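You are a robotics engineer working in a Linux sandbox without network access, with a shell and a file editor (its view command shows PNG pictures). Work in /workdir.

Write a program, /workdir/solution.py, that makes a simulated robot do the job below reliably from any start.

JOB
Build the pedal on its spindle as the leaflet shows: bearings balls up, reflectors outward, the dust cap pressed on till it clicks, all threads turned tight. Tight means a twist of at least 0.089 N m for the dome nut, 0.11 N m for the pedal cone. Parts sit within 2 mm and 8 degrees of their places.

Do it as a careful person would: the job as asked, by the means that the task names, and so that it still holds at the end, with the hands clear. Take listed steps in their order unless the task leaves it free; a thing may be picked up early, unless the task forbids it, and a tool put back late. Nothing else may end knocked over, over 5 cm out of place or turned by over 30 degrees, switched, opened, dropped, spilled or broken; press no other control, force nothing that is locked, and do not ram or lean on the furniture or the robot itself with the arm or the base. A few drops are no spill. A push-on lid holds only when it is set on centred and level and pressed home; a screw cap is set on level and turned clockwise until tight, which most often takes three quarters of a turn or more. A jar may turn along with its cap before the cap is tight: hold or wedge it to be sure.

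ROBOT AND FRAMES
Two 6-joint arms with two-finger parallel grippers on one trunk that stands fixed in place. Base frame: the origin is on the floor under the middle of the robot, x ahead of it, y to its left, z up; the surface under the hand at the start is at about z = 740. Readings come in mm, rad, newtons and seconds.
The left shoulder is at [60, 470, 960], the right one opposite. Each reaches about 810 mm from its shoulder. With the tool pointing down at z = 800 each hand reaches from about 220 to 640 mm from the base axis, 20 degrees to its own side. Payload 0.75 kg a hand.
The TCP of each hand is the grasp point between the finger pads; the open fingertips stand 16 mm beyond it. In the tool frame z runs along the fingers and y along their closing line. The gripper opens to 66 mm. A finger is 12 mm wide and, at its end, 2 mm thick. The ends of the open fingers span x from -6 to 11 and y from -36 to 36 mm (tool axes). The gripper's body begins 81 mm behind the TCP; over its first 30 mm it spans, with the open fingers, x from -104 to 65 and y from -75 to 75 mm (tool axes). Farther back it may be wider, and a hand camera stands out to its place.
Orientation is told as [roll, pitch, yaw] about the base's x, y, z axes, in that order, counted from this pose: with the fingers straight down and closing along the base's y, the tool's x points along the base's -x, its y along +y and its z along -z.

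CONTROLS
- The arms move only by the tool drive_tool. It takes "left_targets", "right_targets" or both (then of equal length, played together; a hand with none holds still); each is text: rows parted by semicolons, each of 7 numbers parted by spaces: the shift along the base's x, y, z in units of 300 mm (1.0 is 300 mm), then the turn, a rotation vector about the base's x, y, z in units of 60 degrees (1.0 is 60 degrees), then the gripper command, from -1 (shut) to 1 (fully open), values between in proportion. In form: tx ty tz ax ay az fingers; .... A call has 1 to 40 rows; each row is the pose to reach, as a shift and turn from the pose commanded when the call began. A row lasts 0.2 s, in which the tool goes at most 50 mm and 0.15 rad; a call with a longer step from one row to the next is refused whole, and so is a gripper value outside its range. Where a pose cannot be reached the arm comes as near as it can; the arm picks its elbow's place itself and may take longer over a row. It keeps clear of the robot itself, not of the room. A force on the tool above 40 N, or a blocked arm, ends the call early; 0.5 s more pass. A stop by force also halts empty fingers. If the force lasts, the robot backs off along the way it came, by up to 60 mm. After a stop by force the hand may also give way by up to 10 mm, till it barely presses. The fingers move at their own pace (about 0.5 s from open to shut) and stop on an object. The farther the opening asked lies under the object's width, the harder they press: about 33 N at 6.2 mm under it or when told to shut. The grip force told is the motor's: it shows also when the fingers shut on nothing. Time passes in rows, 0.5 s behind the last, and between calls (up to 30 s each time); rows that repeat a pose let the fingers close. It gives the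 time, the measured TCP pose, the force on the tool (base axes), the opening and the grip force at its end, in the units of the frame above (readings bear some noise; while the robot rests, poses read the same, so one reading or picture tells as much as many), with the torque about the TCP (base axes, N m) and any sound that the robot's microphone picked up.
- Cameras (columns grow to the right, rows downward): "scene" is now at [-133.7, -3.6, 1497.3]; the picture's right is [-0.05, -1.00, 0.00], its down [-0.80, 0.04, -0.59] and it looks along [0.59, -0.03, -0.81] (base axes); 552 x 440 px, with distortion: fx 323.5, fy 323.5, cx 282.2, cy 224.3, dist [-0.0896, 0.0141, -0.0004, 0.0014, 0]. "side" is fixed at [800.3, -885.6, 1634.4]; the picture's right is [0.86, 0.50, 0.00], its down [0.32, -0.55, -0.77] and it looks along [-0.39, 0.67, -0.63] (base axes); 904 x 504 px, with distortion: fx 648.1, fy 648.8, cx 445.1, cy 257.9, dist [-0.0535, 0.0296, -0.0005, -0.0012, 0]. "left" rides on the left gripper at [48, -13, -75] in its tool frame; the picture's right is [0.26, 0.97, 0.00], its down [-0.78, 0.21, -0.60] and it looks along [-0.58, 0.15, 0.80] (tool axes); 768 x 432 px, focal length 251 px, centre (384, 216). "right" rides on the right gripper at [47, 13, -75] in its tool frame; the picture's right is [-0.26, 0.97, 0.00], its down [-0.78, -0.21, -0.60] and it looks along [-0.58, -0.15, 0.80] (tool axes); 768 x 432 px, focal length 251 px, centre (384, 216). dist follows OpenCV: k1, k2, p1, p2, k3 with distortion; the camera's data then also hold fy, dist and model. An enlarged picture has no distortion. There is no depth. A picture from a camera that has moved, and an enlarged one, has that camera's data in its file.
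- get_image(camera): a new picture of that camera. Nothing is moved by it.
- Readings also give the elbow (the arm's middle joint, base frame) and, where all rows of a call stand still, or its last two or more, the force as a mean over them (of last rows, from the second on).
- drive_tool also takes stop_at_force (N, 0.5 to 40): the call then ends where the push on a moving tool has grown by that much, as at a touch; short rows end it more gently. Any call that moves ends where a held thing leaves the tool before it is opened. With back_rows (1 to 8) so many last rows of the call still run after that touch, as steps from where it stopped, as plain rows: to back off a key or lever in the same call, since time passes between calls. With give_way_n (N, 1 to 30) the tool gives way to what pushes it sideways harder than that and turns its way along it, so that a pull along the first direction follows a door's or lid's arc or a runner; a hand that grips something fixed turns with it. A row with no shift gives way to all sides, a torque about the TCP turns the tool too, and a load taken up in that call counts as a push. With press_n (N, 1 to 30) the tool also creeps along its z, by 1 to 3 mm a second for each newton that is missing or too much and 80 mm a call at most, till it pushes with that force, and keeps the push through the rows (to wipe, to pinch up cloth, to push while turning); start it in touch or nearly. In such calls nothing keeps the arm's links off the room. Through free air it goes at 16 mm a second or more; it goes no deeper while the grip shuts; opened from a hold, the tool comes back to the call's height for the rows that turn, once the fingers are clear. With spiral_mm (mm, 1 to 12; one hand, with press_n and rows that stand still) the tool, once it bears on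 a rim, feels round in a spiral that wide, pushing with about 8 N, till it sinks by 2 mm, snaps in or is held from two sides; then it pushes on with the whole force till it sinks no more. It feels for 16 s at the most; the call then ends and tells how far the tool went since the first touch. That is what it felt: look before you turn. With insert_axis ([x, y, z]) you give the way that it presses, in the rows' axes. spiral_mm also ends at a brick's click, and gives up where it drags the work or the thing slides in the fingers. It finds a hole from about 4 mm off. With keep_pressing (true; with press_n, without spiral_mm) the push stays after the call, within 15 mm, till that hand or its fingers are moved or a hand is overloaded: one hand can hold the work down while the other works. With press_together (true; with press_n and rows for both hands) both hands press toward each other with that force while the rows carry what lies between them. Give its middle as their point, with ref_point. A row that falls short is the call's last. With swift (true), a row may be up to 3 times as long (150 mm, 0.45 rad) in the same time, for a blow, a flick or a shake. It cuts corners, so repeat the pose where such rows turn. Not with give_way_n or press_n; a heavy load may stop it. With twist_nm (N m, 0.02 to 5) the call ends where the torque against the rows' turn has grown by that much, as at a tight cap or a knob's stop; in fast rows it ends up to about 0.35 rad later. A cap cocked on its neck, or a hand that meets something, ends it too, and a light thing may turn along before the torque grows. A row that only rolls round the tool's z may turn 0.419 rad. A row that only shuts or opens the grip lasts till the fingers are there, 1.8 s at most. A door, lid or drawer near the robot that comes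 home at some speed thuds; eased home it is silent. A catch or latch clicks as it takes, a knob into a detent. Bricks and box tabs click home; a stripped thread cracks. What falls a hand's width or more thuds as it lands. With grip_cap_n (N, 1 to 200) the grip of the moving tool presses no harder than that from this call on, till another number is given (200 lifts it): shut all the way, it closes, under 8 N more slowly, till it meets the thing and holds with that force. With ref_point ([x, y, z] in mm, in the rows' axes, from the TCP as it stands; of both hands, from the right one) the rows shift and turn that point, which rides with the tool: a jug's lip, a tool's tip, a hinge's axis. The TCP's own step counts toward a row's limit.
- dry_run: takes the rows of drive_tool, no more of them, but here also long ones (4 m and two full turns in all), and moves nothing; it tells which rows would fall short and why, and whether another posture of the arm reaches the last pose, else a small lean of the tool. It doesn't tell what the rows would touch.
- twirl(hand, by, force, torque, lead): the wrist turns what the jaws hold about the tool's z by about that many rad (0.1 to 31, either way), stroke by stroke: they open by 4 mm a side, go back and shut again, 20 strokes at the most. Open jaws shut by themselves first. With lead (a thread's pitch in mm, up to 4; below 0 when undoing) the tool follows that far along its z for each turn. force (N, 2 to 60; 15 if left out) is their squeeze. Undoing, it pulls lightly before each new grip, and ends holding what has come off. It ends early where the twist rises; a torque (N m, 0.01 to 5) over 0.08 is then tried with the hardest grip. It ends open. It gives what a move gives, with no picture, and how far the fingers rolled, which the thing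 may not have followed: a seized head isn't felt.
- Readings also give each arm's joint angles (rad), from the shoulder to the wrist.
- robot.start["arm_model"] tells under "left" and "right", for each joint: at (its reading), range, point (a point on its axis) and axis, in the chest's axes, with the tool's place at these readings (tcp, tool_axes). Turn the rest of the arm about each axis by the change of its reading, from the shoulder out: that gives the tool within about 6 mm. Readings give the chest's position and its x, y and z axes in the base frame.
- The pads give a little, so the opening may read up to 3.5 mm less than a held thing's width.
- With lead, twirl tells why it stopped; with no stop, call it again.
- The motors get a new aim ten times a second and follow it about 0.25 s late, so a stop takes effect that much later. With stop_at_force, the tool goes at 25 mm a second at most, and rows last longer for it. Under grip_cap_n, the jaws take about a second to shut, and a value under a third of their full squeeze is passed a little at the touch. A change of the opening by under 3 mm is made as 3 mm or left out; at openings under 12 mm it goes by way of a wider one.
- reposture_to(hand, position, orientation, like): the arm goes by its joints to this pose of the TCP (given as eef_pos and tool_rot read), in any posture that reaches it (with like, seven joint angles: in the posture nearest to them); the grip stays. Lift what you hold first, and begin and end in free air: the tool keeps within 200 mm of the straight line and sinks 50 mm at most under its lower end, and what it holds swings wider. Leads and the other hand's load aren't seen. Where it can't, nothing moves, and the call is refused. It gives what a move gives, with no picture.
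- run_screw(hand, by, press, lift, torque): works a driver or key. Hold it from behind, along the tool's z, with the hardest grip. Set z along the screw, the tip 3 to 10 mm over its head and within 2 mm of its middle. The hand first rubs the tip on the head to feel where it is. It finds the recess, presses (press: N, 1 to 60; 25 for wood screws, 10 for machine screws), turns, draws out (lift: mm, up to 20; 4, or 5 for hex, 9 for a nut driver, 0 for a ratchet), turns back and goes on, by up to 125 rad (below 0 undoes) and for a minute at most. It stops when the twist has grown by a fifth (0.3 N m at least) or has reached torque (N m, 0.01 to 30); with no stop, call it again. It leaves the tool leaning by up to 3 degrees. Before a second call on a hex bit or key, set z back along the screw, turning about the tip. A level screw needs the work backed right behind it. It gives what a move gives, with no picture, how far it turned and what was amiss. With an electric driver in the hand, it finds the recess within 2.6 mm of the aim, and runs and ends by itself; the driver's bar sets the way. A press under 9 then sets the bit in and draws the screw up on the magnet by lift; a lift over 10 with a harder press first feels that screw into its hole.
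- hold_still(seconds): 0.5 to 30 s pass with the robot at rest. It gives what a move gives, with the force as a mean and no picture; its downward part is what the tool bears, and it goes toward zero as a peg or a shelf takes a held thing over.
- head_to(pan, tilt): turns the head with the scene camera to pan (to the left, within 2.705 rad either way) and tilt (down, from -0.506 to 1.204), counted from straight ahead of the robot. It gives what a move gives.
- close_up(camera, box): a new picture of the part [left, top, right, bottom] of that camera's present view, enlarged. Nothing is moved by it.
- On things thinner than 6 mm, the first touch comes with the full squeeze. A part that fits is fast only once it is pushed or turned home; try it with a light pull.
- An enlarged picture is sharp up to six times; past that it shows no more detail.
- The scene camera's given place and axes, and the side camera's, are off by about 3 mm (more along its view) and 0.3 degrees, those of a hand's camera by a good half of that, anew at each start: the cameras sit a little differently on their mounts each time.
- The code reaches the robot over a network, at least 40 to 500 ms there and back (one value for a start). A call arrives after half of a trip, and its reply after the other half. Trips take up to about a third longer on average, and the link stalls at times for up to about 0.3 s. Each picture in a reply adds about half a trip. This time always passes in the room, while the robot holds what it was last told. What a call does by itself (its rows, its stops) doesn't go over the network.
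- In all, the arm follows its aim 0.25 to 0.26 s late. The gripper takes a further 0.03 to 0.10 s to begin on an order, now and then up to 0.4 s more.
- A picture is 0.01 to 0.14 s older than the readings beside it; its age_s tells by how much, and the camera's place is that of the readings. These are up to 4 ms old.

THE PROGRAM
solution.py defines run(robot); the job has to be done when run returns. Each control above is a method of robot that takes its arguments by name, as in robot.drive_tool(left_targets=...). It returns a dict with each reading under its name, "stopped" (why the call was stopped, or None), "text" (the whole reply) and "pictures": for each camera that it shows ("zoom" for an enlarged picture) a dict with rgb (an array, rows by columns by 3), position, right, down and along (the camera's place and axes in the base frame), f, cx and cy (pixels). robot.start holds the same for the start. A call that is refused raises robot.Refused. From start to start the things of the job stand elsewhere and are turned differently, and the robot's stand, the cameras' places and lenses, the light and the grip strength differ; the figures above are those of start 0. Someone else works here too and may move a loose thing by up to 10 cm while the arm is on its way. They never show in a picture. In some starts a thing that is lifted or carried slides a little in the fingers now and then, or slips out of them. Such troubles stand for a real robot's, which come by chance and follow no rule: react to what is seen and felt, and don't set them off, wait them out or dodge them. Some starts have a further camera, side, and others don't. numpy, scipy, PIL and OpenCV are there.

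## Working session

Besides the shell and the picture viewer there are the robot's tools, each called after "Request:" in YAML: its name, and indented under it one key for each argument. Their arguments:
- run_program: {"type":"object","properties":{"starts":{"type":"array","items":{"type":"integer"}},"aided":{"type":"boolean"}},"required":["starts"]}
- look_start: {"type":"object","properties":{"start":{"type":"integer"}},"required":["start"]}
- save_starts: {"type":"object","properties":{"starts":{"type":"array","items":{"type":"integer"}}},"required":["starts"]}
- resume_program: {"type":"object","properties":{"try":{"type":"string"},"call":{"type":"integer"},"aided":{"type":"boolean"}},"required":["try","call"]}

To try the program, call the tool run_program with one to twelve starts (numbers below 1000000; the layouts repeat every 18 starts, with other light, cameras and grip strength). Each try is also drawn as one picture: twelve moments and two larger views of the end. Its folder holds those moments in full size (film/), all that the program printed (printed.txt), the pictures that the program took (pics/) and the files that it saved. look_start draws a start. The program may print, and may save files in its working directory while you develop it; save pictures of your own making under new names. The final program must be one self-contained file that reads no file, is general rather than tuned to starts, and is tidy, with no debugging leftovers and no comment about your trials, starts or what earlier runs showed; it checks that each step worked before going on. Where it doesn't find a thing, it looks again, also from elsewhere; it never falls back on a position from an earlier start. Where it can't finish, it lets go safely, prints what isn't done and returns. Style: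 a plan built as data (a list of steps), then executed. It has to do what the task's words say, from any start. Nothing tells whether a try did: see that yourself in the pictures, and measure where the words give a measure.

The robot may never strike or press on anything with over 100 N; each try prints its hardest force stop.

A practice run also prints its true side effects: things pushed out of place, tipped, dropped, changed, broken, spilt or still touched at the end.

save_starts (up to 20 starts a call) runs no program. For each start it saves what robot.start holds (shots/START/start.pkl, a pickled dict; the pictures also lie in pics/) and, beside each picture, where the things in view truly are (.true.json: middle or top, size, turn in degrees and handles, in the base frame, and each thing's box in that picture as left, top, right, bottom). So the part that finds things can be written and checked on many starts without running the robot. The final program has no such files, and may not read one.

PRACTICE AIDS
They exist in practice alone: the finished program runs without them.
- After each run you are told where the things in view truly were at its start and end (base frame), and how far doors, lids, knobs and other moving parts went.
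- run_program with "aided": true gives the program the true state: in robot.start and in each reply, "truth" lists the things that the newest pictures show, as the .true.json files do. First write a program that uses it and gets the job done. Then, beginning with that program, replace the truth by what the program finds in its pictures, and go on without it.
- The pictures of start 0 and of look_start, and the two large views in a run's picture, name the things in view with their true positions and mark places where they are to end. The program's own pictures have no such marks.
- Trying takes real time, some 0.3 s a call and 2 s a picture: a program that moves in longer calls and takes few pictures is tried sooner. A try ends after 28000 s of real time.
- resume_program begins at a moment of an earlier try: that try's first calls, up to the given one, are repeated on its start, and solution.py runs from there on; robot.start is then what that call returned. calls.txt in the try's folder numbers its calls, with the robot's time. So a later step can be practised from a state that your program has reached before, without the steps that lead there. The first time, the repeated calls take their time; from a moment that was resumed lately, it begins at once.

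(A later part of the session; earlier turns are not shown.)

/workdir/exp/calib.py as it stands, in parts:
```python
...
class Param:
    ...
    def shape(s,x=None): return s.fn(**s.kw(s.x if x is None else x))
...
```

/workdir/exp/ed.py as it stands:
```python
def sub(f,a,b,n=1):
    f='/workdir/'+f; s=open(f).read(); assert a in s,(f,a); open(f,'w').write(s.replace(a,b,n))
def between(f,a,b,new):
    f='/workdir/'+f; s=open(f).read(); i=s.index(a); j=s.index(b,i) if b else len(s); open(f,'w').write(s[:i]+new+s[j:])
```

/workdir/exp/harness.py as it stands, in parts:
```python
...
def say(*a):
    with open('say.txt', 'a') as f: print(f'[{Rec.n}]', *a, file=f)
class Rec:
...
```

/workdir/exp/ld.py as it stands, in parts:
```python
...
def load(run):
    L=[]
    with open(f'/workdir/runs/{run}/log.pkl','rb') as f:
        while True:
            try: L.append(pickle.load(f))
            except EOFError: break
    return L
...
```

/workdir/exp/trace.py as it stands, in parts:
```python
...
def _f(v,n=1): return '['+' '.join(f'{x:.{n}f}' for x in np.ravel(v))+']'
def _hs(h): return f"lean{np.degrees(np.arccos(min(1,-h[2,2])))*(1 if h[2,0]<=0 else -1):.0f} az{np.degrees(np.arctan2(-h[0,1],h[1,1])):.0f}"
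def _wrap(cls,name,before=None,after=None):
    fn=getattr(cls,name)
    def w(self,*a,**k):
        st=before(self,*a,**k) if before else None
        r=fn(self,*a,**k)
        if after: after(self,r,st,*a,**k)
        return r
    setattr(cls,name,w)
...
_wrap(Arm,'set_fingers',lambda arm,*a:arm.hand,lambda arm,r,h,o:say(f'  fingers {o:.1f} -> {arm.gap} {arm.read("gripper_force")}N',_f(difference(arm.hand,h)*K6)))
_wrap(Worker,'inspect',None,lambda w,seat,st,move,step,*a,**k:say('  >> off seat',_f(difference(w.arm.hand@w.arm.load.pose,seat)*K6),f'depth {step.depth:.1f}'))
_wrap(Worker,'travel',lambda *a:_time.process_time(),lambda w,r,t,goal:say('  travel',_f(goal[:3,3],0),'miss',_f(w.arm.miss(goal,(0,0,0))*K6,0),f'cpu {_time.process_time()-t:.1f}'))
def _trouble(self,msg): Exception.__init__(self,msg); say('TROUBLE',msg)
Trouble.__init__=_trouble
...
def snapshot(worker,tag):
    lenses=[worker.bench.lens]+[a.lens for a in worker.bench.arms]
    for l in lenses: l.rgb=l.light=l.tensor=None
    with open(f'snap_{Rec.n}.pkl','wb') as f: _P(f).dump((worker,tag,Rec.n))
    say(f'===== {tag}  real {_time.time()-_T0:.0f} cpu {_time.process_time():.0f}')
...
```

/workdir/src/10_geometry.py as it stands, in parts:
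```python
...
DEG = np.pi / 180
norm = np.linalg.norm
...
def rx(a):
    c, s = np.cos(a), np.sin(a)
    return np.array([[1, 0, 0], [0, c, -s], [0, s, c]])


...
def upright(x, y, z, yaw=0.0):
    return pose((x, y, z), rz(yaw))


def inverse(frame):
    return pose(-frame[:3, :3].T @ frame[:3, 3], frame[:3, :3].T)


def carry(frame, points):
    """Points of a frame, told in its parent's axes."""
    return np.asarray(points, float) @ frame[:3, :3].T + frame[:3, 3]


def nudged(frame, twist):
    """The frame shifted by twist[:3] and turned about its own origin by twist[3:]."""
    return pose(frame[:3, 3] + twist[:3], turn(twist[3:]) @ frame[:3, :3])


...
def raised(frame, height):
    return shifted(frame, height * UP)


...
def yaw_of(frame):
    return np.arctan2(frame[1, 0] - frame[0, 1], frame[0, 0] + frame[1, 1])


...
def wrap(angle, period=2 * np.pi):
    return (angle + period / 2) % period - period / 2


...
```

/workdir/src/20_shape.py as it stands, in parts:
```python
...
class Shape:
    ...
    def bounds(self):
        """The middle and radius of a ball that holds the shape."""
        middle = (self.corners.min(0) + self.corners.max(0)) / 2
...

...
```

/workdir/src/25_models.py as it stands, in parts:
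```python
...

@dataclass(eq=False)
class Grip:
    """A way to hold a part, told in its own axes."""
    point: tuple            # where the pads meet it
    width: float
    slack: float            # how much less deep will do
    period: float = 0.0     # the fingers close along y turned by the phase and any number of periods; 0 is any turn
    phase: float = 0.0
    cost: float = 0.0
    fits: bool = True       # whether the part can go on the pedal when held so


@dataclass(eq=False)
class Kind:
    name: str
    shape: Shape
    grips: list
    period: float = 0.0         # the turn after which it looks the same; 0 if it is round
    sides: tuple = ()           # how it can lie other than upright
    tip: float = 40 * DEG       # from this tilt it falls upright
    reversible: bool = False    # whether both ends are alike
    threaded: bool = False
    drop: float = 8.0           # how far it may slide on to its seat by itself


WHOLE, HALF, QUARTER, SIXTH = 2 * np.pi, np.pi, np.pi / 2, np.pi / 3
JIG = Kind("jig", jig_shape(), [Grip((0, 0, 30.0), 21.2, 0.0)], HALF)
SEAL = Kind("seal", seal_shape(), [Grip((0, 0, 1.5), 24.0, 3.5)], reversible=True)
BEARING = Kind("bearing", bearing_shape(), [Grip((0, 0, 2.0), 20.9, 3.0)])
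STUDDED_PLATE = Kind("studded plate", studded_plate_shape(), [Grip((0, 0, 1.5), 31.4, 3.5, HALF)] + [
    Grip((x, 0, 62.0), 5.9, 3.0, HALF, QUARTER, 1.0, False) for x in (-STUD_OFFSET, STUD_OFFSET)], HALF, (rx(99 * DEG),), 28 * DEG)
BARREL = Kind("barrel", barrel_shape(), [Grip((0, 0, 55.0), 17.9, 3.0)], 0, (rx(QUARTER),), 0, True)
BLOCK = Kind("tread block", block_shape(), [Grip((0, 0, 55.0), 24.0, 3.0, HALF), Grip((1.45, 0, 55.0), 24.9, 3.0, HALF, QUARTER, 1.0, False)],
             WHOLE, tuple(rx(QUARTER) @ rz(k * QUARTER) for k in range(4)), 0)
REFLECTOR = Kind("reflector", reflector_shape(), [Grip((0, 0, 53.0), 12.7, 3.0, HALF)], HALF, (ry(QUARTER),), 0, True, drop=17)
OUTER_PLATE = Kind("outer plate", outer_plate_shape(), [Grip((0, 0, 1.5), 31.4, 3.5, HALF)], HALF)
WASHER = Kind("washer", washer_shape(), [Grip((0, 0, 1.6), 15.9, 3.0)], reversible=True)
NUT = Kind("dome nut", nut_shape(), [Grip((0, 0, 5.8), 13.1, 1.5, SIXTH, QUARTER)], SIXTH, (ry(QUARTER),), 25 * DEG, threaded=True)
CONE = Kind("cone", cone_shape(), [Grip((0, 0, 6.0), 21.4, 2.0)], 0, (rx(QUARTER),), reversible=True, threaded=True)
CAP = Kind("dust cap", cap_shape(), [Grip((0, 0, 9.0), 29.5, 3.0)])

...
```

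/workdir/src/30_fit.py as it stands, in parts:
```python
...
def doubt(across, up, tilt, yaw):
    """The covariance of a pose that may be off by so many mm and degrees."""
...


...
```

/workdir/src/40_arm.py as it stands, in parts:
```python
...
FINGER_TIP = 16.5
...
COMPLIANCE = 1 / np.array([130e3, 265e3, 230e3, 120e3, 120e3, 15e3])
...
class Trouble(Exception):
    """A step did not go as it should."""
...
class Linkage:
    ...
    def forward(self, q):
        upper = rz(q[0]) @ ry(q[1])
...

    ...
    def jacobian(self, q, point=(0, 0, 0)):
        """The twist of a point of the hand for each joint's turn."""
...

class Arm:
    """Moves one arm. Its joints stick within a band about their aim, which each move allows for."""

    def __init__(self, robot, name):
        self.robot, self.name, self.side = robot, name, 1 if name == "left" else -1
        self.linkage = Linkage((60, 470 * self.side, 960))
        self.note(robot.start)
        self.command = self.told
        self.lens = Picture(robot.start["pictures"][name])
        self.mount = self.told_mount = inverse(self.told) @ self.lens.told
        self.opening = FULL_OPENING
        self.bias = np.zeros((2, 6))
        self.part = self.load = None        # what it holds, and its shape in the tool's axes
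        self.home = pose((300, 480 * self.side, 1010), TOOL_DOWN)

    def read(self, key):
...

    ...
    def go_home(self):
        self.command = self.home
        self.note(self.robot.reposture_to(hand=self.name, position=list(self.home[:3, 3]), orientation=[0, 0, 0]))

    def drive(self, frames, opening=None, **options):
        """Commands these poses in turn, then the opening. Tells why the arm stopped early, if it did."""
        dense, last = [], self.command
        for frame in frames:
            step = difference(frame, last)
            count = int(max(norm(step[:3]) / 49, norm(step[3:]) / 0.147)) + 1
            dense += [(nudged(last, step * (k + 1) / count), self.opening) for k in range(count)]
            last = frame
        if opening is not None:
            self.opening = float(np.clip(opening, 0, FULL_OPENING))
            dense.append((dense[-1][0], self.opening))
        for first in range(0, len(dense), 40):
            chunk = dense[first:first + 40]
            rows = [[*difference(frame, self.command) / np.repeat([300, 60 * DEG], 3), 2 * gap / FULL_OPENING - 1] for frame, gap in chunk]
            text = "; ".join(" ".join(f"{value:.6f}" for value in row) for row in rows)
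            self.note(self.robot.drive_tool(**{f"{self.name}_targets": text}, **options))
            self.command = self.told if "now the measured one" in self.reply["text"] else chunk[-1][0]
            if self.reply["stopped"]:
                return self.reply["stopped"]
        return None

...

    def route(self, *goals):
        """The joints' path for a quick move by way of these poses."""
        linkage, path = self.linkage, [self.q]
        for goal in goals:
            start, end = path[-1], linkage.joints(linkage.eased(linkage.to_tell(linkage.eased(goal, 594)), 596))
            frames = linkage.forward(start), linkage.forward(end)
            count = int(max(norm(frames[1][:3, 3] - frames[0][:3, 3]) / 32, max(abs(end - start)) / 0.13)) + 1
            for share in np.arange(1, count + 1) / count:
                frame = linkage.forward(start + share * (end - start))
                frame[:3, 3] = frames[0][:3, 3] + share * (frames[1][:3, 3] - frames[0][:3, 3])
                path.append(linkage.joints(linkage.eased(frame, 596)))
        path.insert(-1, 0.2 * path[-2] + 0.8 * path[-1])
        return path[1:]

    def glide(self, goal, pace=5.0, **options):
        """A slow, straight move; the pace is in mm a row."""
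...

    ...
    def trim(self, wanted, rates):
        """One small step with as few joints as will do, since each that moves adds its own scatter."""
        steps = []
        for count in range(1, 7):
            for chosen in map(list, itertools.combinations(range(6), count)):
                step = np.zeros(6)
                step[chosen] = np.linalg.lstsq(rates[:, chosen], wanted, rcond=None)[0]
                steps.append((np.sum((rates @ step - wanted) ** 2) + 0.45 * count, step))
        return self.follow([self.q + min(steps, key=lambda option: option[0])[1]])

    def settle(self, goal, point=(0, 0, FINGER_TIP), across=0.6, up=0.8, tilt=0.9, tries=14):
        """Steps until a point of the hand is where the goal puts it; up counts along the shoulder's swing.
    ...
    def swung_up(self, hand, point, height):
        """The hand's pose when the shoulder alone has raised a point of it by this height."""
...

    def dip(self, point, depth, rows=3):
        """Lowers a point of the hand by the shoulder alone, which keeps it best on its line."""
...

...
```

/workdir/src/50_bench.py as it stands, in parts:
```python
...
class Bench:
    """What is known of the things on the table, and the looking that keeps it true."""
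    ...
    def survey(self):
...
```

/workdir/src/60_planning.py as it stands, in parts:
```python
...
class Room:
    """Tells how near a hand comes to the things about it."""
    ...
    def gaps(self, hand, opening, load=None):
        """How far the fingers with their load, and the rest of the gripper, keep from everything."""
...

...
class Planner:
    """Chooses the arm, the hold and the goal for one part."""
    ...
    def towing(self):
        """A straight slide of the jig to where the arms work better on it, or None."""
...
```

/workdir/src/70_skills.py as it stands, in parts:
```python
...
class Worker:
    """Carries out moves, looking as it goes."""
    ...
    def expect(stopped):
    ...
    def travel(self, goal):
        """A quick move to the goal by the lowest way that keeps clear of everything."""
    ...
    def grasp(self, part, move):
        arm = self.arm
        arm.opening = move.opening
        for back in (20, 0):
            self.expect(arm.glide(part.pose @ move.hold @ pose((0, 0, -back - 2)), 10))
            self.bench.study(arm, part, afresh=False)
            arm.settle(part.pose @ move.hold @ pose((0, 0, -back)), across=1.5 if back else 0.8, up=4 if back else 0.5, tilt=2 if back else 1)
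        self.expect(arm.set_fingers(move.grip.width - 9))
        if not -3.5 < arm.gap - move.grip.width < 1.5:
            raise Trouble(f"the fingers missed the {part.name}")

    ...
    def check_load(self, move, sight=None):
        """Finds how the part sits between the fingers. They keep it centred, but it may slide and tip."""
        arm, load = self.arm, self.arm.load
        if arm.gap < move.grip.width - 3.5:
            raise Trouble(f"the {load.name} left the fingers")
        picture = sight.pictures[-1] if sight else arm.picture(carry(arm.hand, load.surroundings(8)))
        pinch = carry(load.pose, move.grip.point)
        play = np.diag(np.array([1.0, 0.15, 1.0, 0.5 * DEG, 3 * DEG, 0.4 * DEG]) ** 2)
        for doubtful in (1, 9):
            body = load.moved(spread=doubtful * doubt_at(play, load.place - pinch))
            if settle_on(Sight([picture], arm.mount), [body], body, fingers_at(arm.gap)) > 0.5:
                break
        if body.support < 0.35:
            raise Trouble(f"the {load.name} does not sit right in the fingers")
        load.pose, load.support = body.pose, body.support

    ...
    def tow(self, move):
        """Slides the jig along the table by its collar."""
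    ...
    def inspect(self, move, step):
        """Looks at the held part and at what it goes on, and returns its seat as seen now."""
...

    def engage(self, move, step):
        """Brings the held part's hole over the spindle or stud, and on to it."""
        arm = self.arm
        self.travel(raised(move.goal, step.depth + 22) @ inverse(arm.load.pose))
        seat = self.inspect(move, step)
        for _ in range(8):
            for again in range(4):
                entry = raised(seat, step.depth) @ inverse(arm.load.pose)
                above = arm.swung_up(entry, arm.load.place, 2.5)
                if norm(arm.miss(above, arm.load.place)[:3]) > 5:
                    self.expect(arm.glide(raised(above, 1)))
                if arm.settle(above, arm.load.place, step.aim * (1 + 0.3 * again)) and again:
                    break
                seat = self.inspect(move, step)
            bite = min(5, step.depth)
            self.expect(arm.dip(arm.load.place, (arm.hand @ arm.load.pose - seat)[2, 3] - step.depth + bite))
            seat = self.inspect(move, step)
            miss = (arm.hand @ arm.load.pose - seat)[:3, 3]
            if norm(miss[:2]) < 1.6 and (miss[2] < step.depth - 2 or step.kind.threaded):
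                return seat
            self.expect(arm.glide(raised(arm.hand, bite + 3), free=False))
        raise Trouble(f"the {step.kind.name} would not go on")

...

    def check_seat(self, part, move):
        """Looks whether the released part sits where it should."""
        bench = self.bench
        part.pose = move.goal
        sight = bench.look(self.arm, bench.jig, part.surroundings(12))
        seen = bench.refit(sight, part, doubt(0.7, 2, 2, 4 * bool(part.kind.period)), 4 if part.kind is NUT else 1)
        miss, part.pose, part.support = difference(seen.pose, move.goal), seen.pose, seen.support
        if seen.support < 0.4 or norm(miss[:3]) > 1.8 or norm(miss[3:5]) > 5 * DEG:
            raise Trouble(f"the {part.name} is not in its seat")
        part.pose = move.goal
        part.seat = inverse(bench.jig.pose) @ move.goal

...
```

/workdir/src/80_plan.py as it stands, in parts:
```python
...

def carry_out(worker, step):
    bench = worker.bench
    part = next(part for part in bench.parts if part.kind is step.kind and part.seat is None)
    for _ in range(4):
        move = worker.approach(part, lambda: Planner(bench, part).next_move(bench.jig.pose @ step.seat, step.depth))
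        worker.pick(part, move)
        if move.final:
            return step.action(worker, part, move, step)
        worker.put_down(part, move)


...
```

Request:
run_program:
  starts: [5]
  aided: true

```text
start 5: the program ran to its end; ended at 315 s after 243 calls; force stops 0; side effects: none; picture: runs/020_start5/film.png
truly, at the start (base frame, mm): pedal spindle middle [477.0, 121.0, 805.0], turned -22.0 degrees; blue seal middle [467.0, -68.0, 758.0], turned -77.0 degrees; pedal bearing middle [480.0, -123.0, 760.0], turned -77.0 degrees; studded end plate middle [584.0, 470.0, 785.0], turned 47.0 degrees; pedal barrel middle [491.0, 278.0, 782.0], turned 11.0 degrees; rubber tread block middle [499.0, 322.0, 782.0], turned -117.0 degrees; amber reflector middle [612.0, -175.0, 779.0], turned -77.0 degrees; rubber tread block middle [464.0, 371.0, 782.0], turned 103.0 degrees; amber reflector middle [623.0, -221.0, 779.0], turned -77.0 degrees; outer end plate middle [411.0, 428.0, 762.0], turned -81.0 degrees; pedal washer middle [494.0, -182.0, 759.0], turned -77.0 degrees; pedal washer middle [506.0, -235.0, 759.0], turned -77.0 degrees; pedal bearing middle [550.0, -163.0, 760.0], turned -77.0 degrees; dome nut middle [579.0, -138.0, 756.0], turned -100.0 degrees; dome nut middle [522.0, -92.0, 756.0], turned 27.0 degrees; pedal cone middle [608.0, -269.0, 750.0], turned 7.0 degrees
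truly, at the end (base frame, mm): pedal spindle middle [477.0, 121.0, 805.0], turned -22.0 degrees; blue seal middle [467.0, -68.0, 758.0], turned -77.0 degrees; pedal bearing middle [480.0, -123.0, 760.0], turned -77.0 degrees; studded end plate middle [584.0, 470.0, 785.0], turned 47.0 degrees; pedal barrel middle [491.0, 278.0, 782.0], turned 11.0 degrees; rubber tread block middle [499.0, 322.0, 782.0], turned -117.0 degrees; amber reflector middle [612.0, -175.0, 779.0], turned -77.0 degrees; rubber tread block middle [464.0, 371.0, 782.0], turned 103.0 degrees; amber reflector middle [623.0, -221.0, 779.0], turned -77.0 degrees; outer end plate middle [411.0, 428.0, 762.0], turned -81.0 degrees; pedal washer middle [494.0, -182.0, 759.0], turned -77.0 degrees; pedal washer middle [506.0, -235.0, 759.0], turned -77.0 degrees; pedal bearing middle [550.0, -163.0, 760.0], turned -77.0 degrees; dome nut middle [579.0, -138.0, 756.0], turned -100.0 degrees; dome nut middle [522.0, -92.0, 756.0], turned 27.0 degrees; pedal cone middle [608.0, -269.0, 750.0], turned 7.0 degrees
```

```bash
cd /workdir && python - <<'E'
import numpy as np
np.set_printoptions(precision=1,suppress=True,linewidth=200)
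o=np.load('runs/020_start5/out.npy')
for j in (0,4,3,2,1):
  for sg in (1,-1):
    for m in range(3):
        r=o[(o[:,0]==j)&(o[:,1]==sg)&(o[:,2]==m)]; e=(r[:,4+j]-r[:,3])*sg*1e3
        print(j,sg,m,'over',e,'sd %.1f'%e[1:].std(),'idle rms',np.sqrt((r[:,4:10]**2).mean(0))*1e3)
E
```

```text
0 1 0 over [-0.7 -0.  -1.2  0.5  1.7  0.4 -0.2 -1.1] sd 0.9 idle rms [2.4 0.6 1.5 0.1 0.9 2.1]
0 1 1 over [-0.8 -0.2 -0.1  1.3  1.8  0.2  0.7 -0.1] sd 0.7 idle rms [2.9 1.  1.6 0.4 1.5 1.4]
0 1 2 over [-0.3 -1.5 -1.7  1.   0.6 -1.3 -0.1 -1.8] sd 1.1 idle rms [2.  0.9 1.3 0.8 1.1 2.4]
0 -1 0 over [-0.8 -0.3 -1.5 -1.1 -0.5 -0.7  0.3 -1.3] sd 0.6 idle rms [1.7 0.9 1.  0.7 0.4 1.6]
0 -1 1 over [-1.6 -1.3 -1.  -1.4  0.1 -0.1 -0.7 -1.1] sd 0.5 idle rms [1.6 1.1 1.8 1.1 2.  1.8]
0 -1 2 over [-1.8 -0.2 -1.3 -1.9 -0.2 -0.1 -1.8  0.5] sd 0.9 idle rms [2.2 0.5 1.6 0.7 1.8 2.1]
4 1 0 over [-4.5  3.   5.9 -2.4 -0.6 -3.1  1.9  0.8] sd 2.9 idle rms [0.3 1.1 1.4 0.4 7.  0.5]
4 1 1 over [0.5 9.8 0.6 5.  4.6 4.2 1.6 2.8] sd 2.8 idle rms [0.4 1.2 3.6 0.8 9.9 0.5]
4 1 2 over [-1.9 -5.2 -5.2  2.7 -4.4 -1.5 -6.3 -1.8] sd 2.9 idle rms [0.3 0.7 2.  0.7 4.2 0.6]
4 -1 0 over [-5.3  4.9 -4.  -1.  -3.9 -1.5 -4.3  2.4] sd 3.3 idle rms [0.4 0.8 1.2 0.7 4.8 0.6]
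4 -1 1 over [ 0.9  3.2 -0.8 -0.9  4.3  0.8  3.2 -0.1] sd 2.0 idle rms [0.4 0.8 1.4 0.5 7.3 0.7]
4 -1 2 over [-1.6 -1.3 -3.9 -1.4  0.7 -0.1 -0.2 -2.2] sd 1.4 idle rms [0.4 0.6 1.3 0.9 5.2 0.7]
3 1 0 over [-0.3  0.3 -2.4 -0.2 -2.8  1.8  0.3 -0.6] sd 1.5 idle rms [0.5 0.4 0.6 5.7 0.6 1.3]
3 1 1 over [ 0.7  0.5  3.8 -1.1  3.2  0.1  2.6 -0.5] sd 1.8 idle rms [0.3 1.4 2.2 7.2 1.9 1. ]
3 1 2 over [-0.4 -1.6 -1.2  1.3  0.2 -3.9 -1.4 -2.8] sd 1.6 idle rms [0.5 0.8 1.5 4.7 1.3 1.5]
3 -1 0 over [ 2.8  5.7  0.7  3.9 -0.7  0.2  2.4  1.1] sd 2.1 idle rms [0.5 1.1 1.9 8.3 1.7 1.2]
3 -1 1 over [4.9 4.5 0.3 5.  3.1 2.8 4.3 5.4] sd 1.6 idle rms [0.4 0.5 1.  9.9 1.9 0.5]
3 -1 2 over [ 0.3  1.7  4.1  2.9  2.  -0.6  2.9  2.7] sd 1.4 idle rms [0.4 0.8 1.6 8.  1.5 0.7]
2 1 0 over [ 8.6  5.3 11.8  0.4  5.6  2.   1.9 -1.6] sd 4.1 idle rms [0.5 0.9 9.3 0.6 2.7 1.1]
2 1 1 over [ 2.2  1.9  5.7  4.8  4.8 -0.2 -1.2  0.4] sd 2.6 idle rms [0.5 0.4 6.2 0.6 1.8 1. ]
2 1 2 over [ 6.9  1.7  2.5  1.5 -2.1  0.4  5.4  1.2] sd 2.1 idle rms [0.5 1.2 6.4 0.8 1.  0.7]
2 -1 0 over [ 3.6  7.9  3.   5.6  0.5 -1.1 12.  16.8] sd 5.9 idle rms [ 0.4  1.  11.4  0.8  3.2  0.5]
2 -1 1 over [ 3.3 12.6  1.8  4.4  1.3  3.7  2.1 10.2] sd 4.1 idle rms [0.5 1.1 9.7 0.8 2.2 0.6]
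2 -1 2 over [-0.2  6.3  5.1 -0.5  5.7  5.  11.9 10. ] sd 3.7 idle rms [0.4 0.6 9.8 0.8 2.6 0.5]
1 1 0 over [ 2.   7.9 -0.1 -0.2  2.8  1.8  2.1  6. ] sd 2.8 idle rms [0.3 6.9 4.  0.1 3.1 0.8]
1 1 1 over [ 0.5  1.6  2.   0.8  5.3 -0.1  0.6  0.4] sd 1.7 idle rms [0.4 5.6 3.5 0.8 1.7 0.4]
1 1 2 over [-1.1  4.  -2.9  4.9  0.4  4.5  0.5  0.4] sd 2.7 idle rms [0.4 5.5 2.3 0.4 1.8 0.7]
1 -1 0 over [ 5.7  3.7  2.7  2.7  3.5 -0.   6.4 -0. ] sd 2.1 idle rms [0.5 7.  3.2 0.6 3.1 0.5]
1 -1 1 over [4.5 0.1 5.1 3.4 3.  4.5 4.  1. ] sd 1.7 idle rms [0.3 6.9 2.8 0.6 3.3 0.5]
1 -1 2 over [ 5.5 -2.6 -0.6 -1.5 -1.7  1.4  5.   1.1] sd 2.4 idle rms [0.3 5.4 4.7 0.1 4.5 0.8]
```

```bash
cd /workdir/exp
python - <<'E'
from ed import *
A='src/40_arm.py'
sub(A,'class Arm:\n','''class Bands:
    """Each joint sticks within a band about its aim. A filter learns where the bands lie."""

    # a stray of the commanded pose, the bands' middles, their half widths
    SPREAD = np.r_[np.zeros(6), np.array([1, 8, 5, 2, 3, 1, 0.6, 4, 2.5, 1.2, 1.2, 0.8]) / 1000]

    def __init__(self, linkage):
        self.linkage = linkage
        self.errors, self.doubt = np.zeros(12), np.diag(self.SPREAD ** 2)

    def aim(self, q, ways=0):
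        """Where to aim joints that are to come to q in these directions, or to stay there."""
        loads = self.linkage.loads(q)
        middle = loads * [0, 0.03, 0.006, 0.004, 0.004, 0] + self.errors[:6]
        half = [0.0024, 0.004, 0.006, 0.003, 0.0045, 0.0035] + abs(loads) * [0, 0.016, 0, 0, 0, 0] + self.errors[6:]
        return q - middle + ways * half

    def reset_stray(self, spread):
        self.doubt = block_diag(spread, self.doubt[6:, 6:])

    def learn(self, before, wanted, reached, ways):
        """Learns from a move through free air, and tells by which twist the commanded pose was off."""
        self.doubt += np.diag(self.SPREAD ** 2) * (0.004 + 0.2 * min(1, norm(wanted - before)))
        back, driven = np.linalg.pinv(self.linkage.jacobian(wanted)), abs(ways) == 1
        scatter = back @ doubt(0.35, 0.35, 0.09, 0.09) @ back.T + np.diag(self.SPREAD[6:12] / 3) ** 2
        miss = reached - wanted - 0.7 * np.sqrt(np.diag(scatter)) * ways * (ways * (reached - before) < 0.0005)
        rates = np.c_[back, np.eye(6), -np.diag(ways)][driven]
        expected = rates @ self.doubt @ rates.T + scatter[driven][:, driven]
        gain, limit = self.doubt @ rates.T @ np.linalg.inv(expected), 3 * np.sqrt(np.diag(expected))
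        step = gain @ np.clip(miss[driven], -limit, limit)
        self.errors = np.clip(self.errors + step[6:], -2.5 * self.SPREAD[6:], 2.5 * self.SPREAD[6:])
        self.doubt -= gain @ rates @ self.doubt
        return step[:6]


class Arm:
''')
sub(A,'"""Moves one arm. Its joints stick within a band about their aim, which each move allows for."""','"""Moves one arm, allowing for its sag and friction."""')
sub(A,"        self.bias = np.zeros((2, 6))\n","        self.bands = Bands(self.linkage)\n")
sub(A,"        self.command = self.home\n","        self.command = self.home\n        self.bands.reset_stray(doubt(0, 0, 0, 0))\n")
sub(A,"    def drive(self",'''    def take_over(self):
        """After a stop, the arm is aimed about where it stays put."""
        self.command = self.linkage.forward(self.bands.aim(self.q))
        self.bands.reset_stray(doubt(2, 4, 0.5, 0.3))

    def drive(self''')
between(A,'''            self.command = self.told if "now''',"    def route(",'''            self.command = chunk[-1][0]
            if self.reply["stopped"]:
                self.take_over()
                return self.reply["stopped"]
        return None

    def follow(self, path, free=True, push=(0, 0, 0), **options):
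        """Takes the joints along the path, against a push in N; free tells that nothing is touched on the way."""
        path = np.vstack([self.q, path])
        ways = np.clip(np.diff(path, axis=0) / 0.0003, -1, 1)
        if len(path) > 2:
            ways = np.vstack([0.8 * ways[0], ways])
        aims = [self.bands.aim(q, way) + COMPLIANCE * (np.array(push) @ self.linkage.jacobian(q, (0, 0, FINGER_TIP))[:3])
                for q, way in zip(path[-len(ways):], ways)]
        stopped = self.drive([self.linkage.forward(q) for q in aims], **options)
        if free and not stopped:
            self.command = nudged(self.command, self.bands.learn(path[0], path[-1], self.q, ways[-1]))
        return stopped

''')
sub(A,"+ 0.45 * count, step))","+ 0.35 * (count + (2 in chosen)), step))")
M='src/25_models.py'
sub(M,"    drop: float = 8.0 ","    squeeze: float = 9.0        # how far under its width the fingers are told to shut\n    drop: float = 8.0 ")
sub(M,"0, (rx(QUARTER),), 0, True)","0, (rx(QUARTER),), 0, True, squeeze=3.5)")
sub(M,"for k in range(4)), 0)","for k in range(4)), 0, squeeze=3.5)")
sub(M,"0, True, drop=17)","0, True, squeeze=3.5, drop=17)")
S='src/70_skills.py'
sub(S,"up=4 if back else 0.5, tilt=2 if back else 1)","up=4 if back else 0.3 + 0.25 * move.grip.slack, tilt=2 if back else 1.2)")
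sub(S,"move.grip.width - 9","move.grip.width - part.kind.squeeze")
sub(S,"if not -3.5 < arm.gap - move.grip.width < 1.5:",'if not -3.5 < arm.gap - move.grip.width < 1.5 or arm.read("gripper_force") < 4:')
sub(S,"if arm.gap < move.grip.width - 3.5:",'if arm.gap < move.grip.width - 3.5 or arm.read("gripper_force") < 3:')
sub(S,"[1.0, 0.15, 1.0, 0.5 * DEG, 3 * DEG, 0.4 * DEG]","[1.0, 0.25, 1.0, 3 * DEG, 3 * DEG, 1 * DEG]")
between(S,"    def engage(","    def check_seat(",'''    def offset(self, seat):
        """How far the held part is from its seat."""
        return (self.arm.hand @ self.arm.load.pose - seat)[:3, 3]

    def line_up(self, move, step, seat, height, aim):
        """Hovers just over this height above the seat, until a look confirms the aim."""
        arm = self.arm
        for again in range(4):
            above = arm.swung_up(raised(seat, height) @ inverse(arm.load.pose), arm.load.place, 3)
            if norm(arm.miss(above, arm.load.place)[:3]) > 4:
                self.expect(arm.glide(raised(above, 0.5)))
            if arm.settle(above, arm.load.place, aim * (1 + 0.3 * again), up=1.5) and again:
                break
            seat = self.inspect(move, step)
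        return seat

    def pass_gate(self, move, step, seat, gate):
        """Takes the held part down past an edge on which it could catch."""
        arm, height = self.arm, gate.z - step.z
        for _ in range(10):
            seat = self.line_up(move, step, seat, height, gate.aim)
            self.expect(arm.dip(arm.load.place, self.offset(seat)[2] - height + min(5, height)))
            seat = self.inspect(move, step)
            miss = self.offset(seat)
            if norm(miss[:2]) < 1.8 and (miss[2] < height - 2.2 or step.kind.threaded):
                return seat
            self.expect(arm.glide(raised(arm.hand, height - miss[2] + 3), free=False))
        raise Trouble(f"the {step.kind.name} would not go on")

    def engage(self, move, step):
        """Brings the held part's hole over the spindle or stud, and on to it."""
        self.travel(raised(move.goal, step.depth + 22) @ inverse(self.arm.load.pose))
        seat = self.inspect(move, step)
        for gate in step.gates:
            seat = self.pass_gate(move, step, seat, gate)
        return seat

    def lower(self, move, step, seat):
        """Takes the part down as near to its seat as the hand can go, in stages too short to strip it from the fingers."""
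        arm, room = self.arm, Room(self.bench)
        for _ in range(20):
            hand, height = seat @ inverse(arm.load.pose), self.offset(seat)[2]
            drop = next((level for level in np.arange(0, 22, 0.5) if np.all(np.array(room.gaps(raised(hand, level), arm.gap)) > (0.5, 5))), 22)
            if height < drop + 1.6:
                return
            stage = drop if height < drop + 13 else max(height - 13, drop + 9)
            self.expect(arm.glide(raised(hand, stage), 4, free=False))
            caught = self.offset(seat)[2] > stage + 3
            if caught:
                self.expect(arm.glide(raised(arm.hand, 3), free=False))
            if caught or stage == drop + 9:
                seat = self.inspect(move, step)
        raise Trouble(f"the {step.kind.name} would not go down")

''')
P='src/80_plan.py'
between(P,"@dataclass\nclass Step","def carry_out",'''@dataclass
class Gate:
    """An edge that a part must pass on its way down."""
    z: float                # above the table
    aim: float              # how near the part must be aimed there


@dataclass
class Step:
    title: str
    kind: Kind
    action: object
    x: float                # the part's seat on the jig: along it,
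    z: float                # and above the table
    gates: list
    guide: Kind = JIG       # what it goes on
    twist: float = 0.0      # N m

    @property
    def depth(self):
        return self.gates[0].z - self.z

    @property
    def seat(self):
        return upright(self.x, 0, self.z, HALF * (self.x < 0))


SPINDLE, SHOULDER, STUD, SLOT, CUP = Gate(129.0, 0.6), Gate(115.5, 0.3), Gate(122.6, 0.4), Gate(111.0, 0.3), Gate(117.7, 0.3)
PLAN = [
    Step("seal", SEAL, Worker.slip_on, 0, 33.7, [SPINDLE, SHOULDER]),
    Step("inner bearing", BEARING, Worker.slip_on, 0, 36.7, [SPINDLE, SHOULDER]),
    Step("studded plate", STUDDED_PLATE, Worker.slip_on, 0, 42.0, [SPINDLE, SHOULDER]),
    Step("barrel", BARREL, Worker.slip_on, 0, 45.0, [SPINDLE, SHOULDER]),
    Step("first tread block", BLOCK, Worker.slip_on, 32.0, 45.0, [STUD], STUDDED_PLATE),
    Step("second tread block", BLOCK, Worker.slip_on, -32.0, 45.0, [STUD], STUDDED_PLATE),
    Step("first reflector", REFLECTOR, Worker.slip_on, 41.5, 48.0, [SLOT], BLOCK),
    Step("second reflector", REFLECTOR, Worker.slip_on, -41.5, 48.0, [SLOT], BLOCK),
    Step("outer plate", OUTER_PLATE, Worker.slip_on, 0, 111.0, [SPINDLE, STUD], STUDDED_PLATE),
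    Step("first washer", WASHER, Worker.slip_on, 32.0, 114.0, [STUD], OUTER_PLATE),
    Step("second washer", WASHER, Worker.slip_on, -32.0, 114.0, [STUD], OUTER_PLATE),
    Step("first dome nut", NUT, Worker.screw_on, 32.0, 115.6, [STUD], OUTER_PLATE, 0.16),
    Step("second dome nut", NUT, Worker.screw_on, -32.0, 115.6, [STUD], OUTER_PLATE, 0.16),
    Step("outer bearing", BEARING, Worker.slip_on, 0, 114.0, [SPINDLE, CUP]),
    Step("cone", CONE, Worker.screw_on, 0, 119.2, [SPINDLE], twist=0.2),
    Step("dust cap", CAP, Worker.press_on, 0, 114.0, [SPINDLE]),
]


''')
sub('exp/trace.py',"def _trouble(","_wrap(Arm,'go_home',None,lambda arm,r,st:say('  bands',_f(arm.bands.errors*1e3)))\ndef _trouble(")
sub('exp/trace.py',"f'depth {step.depth:.1f}'))","'gates',[round(g.z-step.z,1) for g in step.gates],_tr(w.arm.part,w.arm.hand@w.arm.load.pose)))")
sub('exp/trace.py',"def _wrap(","""def _tr(part,frame):
    c=[t for t in Rec.truth if part.name.split()[-1] in t['name']]
    if not c: return ''
    t=min(c,key=lambda t:norm(t['centre']-carry(frame,part.shape.bounds[0]))); j=[u for u in Rec.truth if 'spindle' in u['name']]
    return 'TRUE '+_f(np.array(t['centre'])-([*j[0]['centre'][:2],740] if j else 0),0)+f" tilt {t['tilt']} yaw {wrap(t['yaw']-(j[0]['yaw'] if j else 0),360):.0f}"
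def _wrap(""")
sub('exp/trace.py',"def _trouble(","_wrap(Worker,'check_seat',None,lambda w,r,st,part,*a:say('  SEATED',part.name,_tr(part,part.pose)))\ndef _trouble(")
E
cat > e10.py <<'E'
def run(robot):
    robot=Rec(robot); b=Bench(robot); w=Worker(b)
    try:
        b.survey(); snapshot(w,'survey')
        for k in range(3):
            m=Planner(b,b.jig).towing()
            if not m or norm(m.goal-b.jig.pose)<30: break
            w.tow(m); say('jig at',b.jig.place,yaw_of(b.jig.pose)/DEG)
        for k,step in enumerate(PLAN[:12]):
            snapshot(w,k); carry_out(w,step)
        snapshot(w,12)
    except Exception: say(_tb.format_exc())
_wrap(Arm,'glide',None,lambda arm,r,n,goal,*a,**k:'push' in k and arm.robot.close_up(camera=arm.name,box=[234,80,534,249]))
E
cd .. && ./build.sh exp/trace.py exp/e10.py
```

```text
2082 solution.py
```

Request:
run_program:
  starts: [0,8,10]
  aided: true

```text
start 0: the program ran to its end; ended at 134 s after 124 calls; force stops 0; side effects: none; picture: runs/021_start0/film.png
truly, at the start (base frame, mm): pedal spindle middle [371.0, -68.0, 805.0], turned -86.0 degrees; blue seal middle [313.0, -188.0, 758.0], turned -95.0 degrees; pedal bearing middle [308.0, -245.0, 760.0], turned -95.0 degrees; studded end plate middle [484.0, 87.0, 789.0], turned -7.0 degrees; pedal barrel middle [431.0, 136.0, 782.0], turned 151.0 degrees; rubber tread block middle [378.0, 132.0, 782.0], turned 58.0 degrees; amber reflector middle [418.0, -334.0, 779.0], turned -95.0 degrees; rubber tread block middle [484.0, 163.0, 782.0], turned -27.0 degrees; amber reflector middle [413.0, -382.0, 779.0], turned -95.0 degrees; outer end plate middle [379.0, 280.0, 762.0], turned -99.0 degrees; pedal washer middle [303.0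, -305.0, 759.0], turned -95.0 degrees; pedal washer middle [298.0, -359.0, 759.0], turned -95.0 degrees; pedal bearing middle [362.0, -305.0, 760.0], turned -95.0 degrees; dome nut middle [369.0, -272.0, 756.0], turned -50.0 degrees; dome nut middle [376.0, -228.0, 756.0], turned -180.0 degrees; pedal cone middle [358.0, -175.0, 753.0], turned 104.0 degrees
truly, at the end (base frame, mm): pedal spindle middle [319.0, -23.0, 805.0], turned -84.0 degrees; blue seal middle [319.0, -23.0, 783.0], turned -83.0 degrees; pedal bearing middle [308.0, -245.0, 760.0], turned -95.0 degrees; studded end plate middle [484.0, 87.0, 789.0], turned -7.0 degrees; pedal barrel middle [431.0, 136.0, 782.0], turned 151.0 degrees; rubber tread block middle [378.0, 132.0, 782.0], turned 58.0 degrees; amber reflector middle [418.0, -334.0, 779.0], turned -95.0 degrees; rubber tread block middle [484.0, 163.0, 782.0], turned -27.0 degrees; amber reflector middle [413.0, -382.0, 779.0], turned -95.0 degrees; outer end plate middle [379.0, 280.0, 762.0], turned -99.0 degrees; pedal washer middle [303.0, -305.0, 759.0], turned -95.0 degrees; pedal washer middle [298.0, -359.0, 759.0], turned -95.0 degrees; pedal bearing middle [362.0, -305.0, 760.0], turned -95.0 degrees; dome nut middle [369.0, -272.0, 756.0], turned -50.0 degrees; dome nut middle [376.0, -228.0, 756.0], turned -180.0 degrees; pedal cone middle [358.0, -175.0, 753.0], turned 104.0 degrees

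start 8: the program ran to its end; ended at 39 s after 30 calls; force stops 0; side effects: pedal spindle is still touched; picture: runs/021_start8/film.png
truly, at the start (base frame, mm): pedal spindle middle [393.0, 23.0, 805.0], turned -101.0 degrees; blue seal middle [335.0, -134.0, 758.0], turned -92.0 degrees; pedal bearing middle [333.0, -191.0, 760.0], turned -92.0 degrees; studded end plate middle [523.0, 278.0, 786.0], turned 175.0 degrees; pedal barrel middle [418.0, 232.0, 782.0], turned 46.0 degrees; rubber tread block middle [438.0, 171.0, 782.0], turned 5.0 degrees; amber reflector middle [448.0, -274.0, 779.0], turned -92.0 degrees; rubber tread block middle [393.0, 159.0, 782.0], turned 126.0 degrees; amber reflector middle [447.0, -322.0, 779.0], turned -92.0 degrees; outer end plate middle [356.0, 318.0, 762.0], turned -91.0 degrees; pedal washer middle [332.0, -251.0, 759.0], turned -92.0 degrees; pedal washer middle [330.0, -306.0, 759.0], turned -92.0 degrees; pedal bearing middle [391.0, -248.0, 760.0], turned -92.0 degrees; dome nut middle [395.0, -196.0, 756.0], turned -52.0 degrees; dome nut middle [437.0, -137.0, 756.0], turned -90.0 degrees; pedal cone middle [497.0, -366.0, 744.0], turned 104.0 degrees
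truly, at the end (base frame, mm): pedal spindle middle [316.0, 15.0, 805.0], turned -106.0 degrees; blue seal middle [335.0, -134.0, 758.0], turned -92.0 degrees; pedal bearing middle [333.0, -191.0, 760.0], turned -92.0 degrees; studded end plate middle [523.0, 278.0, 786.0], turned 175.0 degrees; pedal barrel middle [418.0, 232.0, 782.0], turned 46.0 degrees; rubber tread block middle [438.0, 171.0, 782.0], turned 5.0 degrees; amber reflector middle [448.0, -274.0, 779.0], turned -92.0 degrees; rubber tread block middle [393.0, 159.0, 782.0], turned 126.0 degrees; amber reflector middle [447.0, -322.0, 779.0], turned -92.0 degrees; outer end plate middle [356.0, 318.0, 762.0], turned -91.0 degrees; pedal washer middle [332.0, -251.0, 759.0], turned -92.0 degrees; pedal washer middle [330.0, -306.0, 759.0], turned -92.0 degrees; pedal bearing middle [391.0, -248.0, 760.0], turned -92.0 degrees; dome nut middle [395.0, -196.0, 756.0], turned -52.0 degrees; dome nut middle [437.0, -137.0, 756.0], turned -90.0 degrees; pedal cone middle [497.0, -366.0, 744.0], turned 104.0 degrees

start 10: the program ran to its end; ended at 205 s after 193 calls; force stops 0; side effects: none; picture: runs/021_start10/film.png
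truly, at the start (base frame, mm): pedal spindle middle [436.0, 25.0, 805.0], turned -171.0 degrees; blue seal middle [356.0, -117.0, 758.0], turned -90.0 degrees; pedal bearing middle [356.0, -174.0, 760.0], turned -90.0 degrees; studded end plate middle [526.0, 374.0, 788.0], turned -23.0 degrees; pedal barrel middle [452.0, 294.0, 782.0], turned 147.0 degrees; rubber tread block middle [378.0, 271.0, 782.0], turned 97.0 degrees; amber reflector middle [473.0, -254.0, 779.0], turned -90.0 degrees; rubber tread block middle [429.0, 225.0, 782.0], turned 36.0 degrees; amber reflector middle [473.0, -302.0, 779.0], turned -90.0 degrees; outer end plate middle [368.0, 360.0, 762.0], turned -83.0 degrees; pedal washer middle [356.0, -234.0, 759.0], turned -90.0 degrees; pedal washer middle [356.0, -289.0, 759.0], turned -90.0 degrees; pedal bearing middle [415.0, -229.0, 760.0], turned -90.0 degrees; dome nut middle [462.0, -111.0, 756.0], turned -48.0 degrees; dome nut middle [415.0, -167.0, 756.0], turned -90.0 degrees; pedal cone middle [426.0, -297.0, 753.0], turned 16.0 degrees
truly, at the end (base frame, mm): pedal spindle middle [346.0, -11.0, 805.0], turned -170.0 degrees; blue seal middle [346.0, -11.0, 783.0], turned -79.0 degrees; pedal bearing middle [356.0, -174.0, 760.0], turned -90.0 degrees; studded end plate middle [526.0, 374.0, 788.0], turned -23.0 degrees; pedal barrel middle [452.0, 294.0, 782.0], turned 147.0 degrees; rubber tread block middle [378.0, 271.0, 782.0], turned 97.0 degrees; amber reflector middle [473.0, -254.0, 779.0], turned -90.0 degrees; rubber tread block middle [429.0, 225.0, 782.0], turned 36.0 degrees; amber reflector middle [473.0, -302.0, 779.0], turned -90.0 degrees; outer end plate middle [368.0, 360.0, 762.0], turned -83.0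 degrees; pedal washer middle [356.0, -234.0, 759.0], turned -90.0 degrees; pedal washer middle [356.0, -289.0, 759.0], turned -90.0 degrees; pedal bearing middle [415.0, -229.0, 760.0], turned -90.0 degrees; dome nut middle [462.0, -111.0, 756.0], turned -48.0 degrees; dome nut middle [415.0, -167.0, 756.0], turned -90.0 degrees; pedal cone middle [426.0, -297.0, 753.0], turned 16.0 degrees
```

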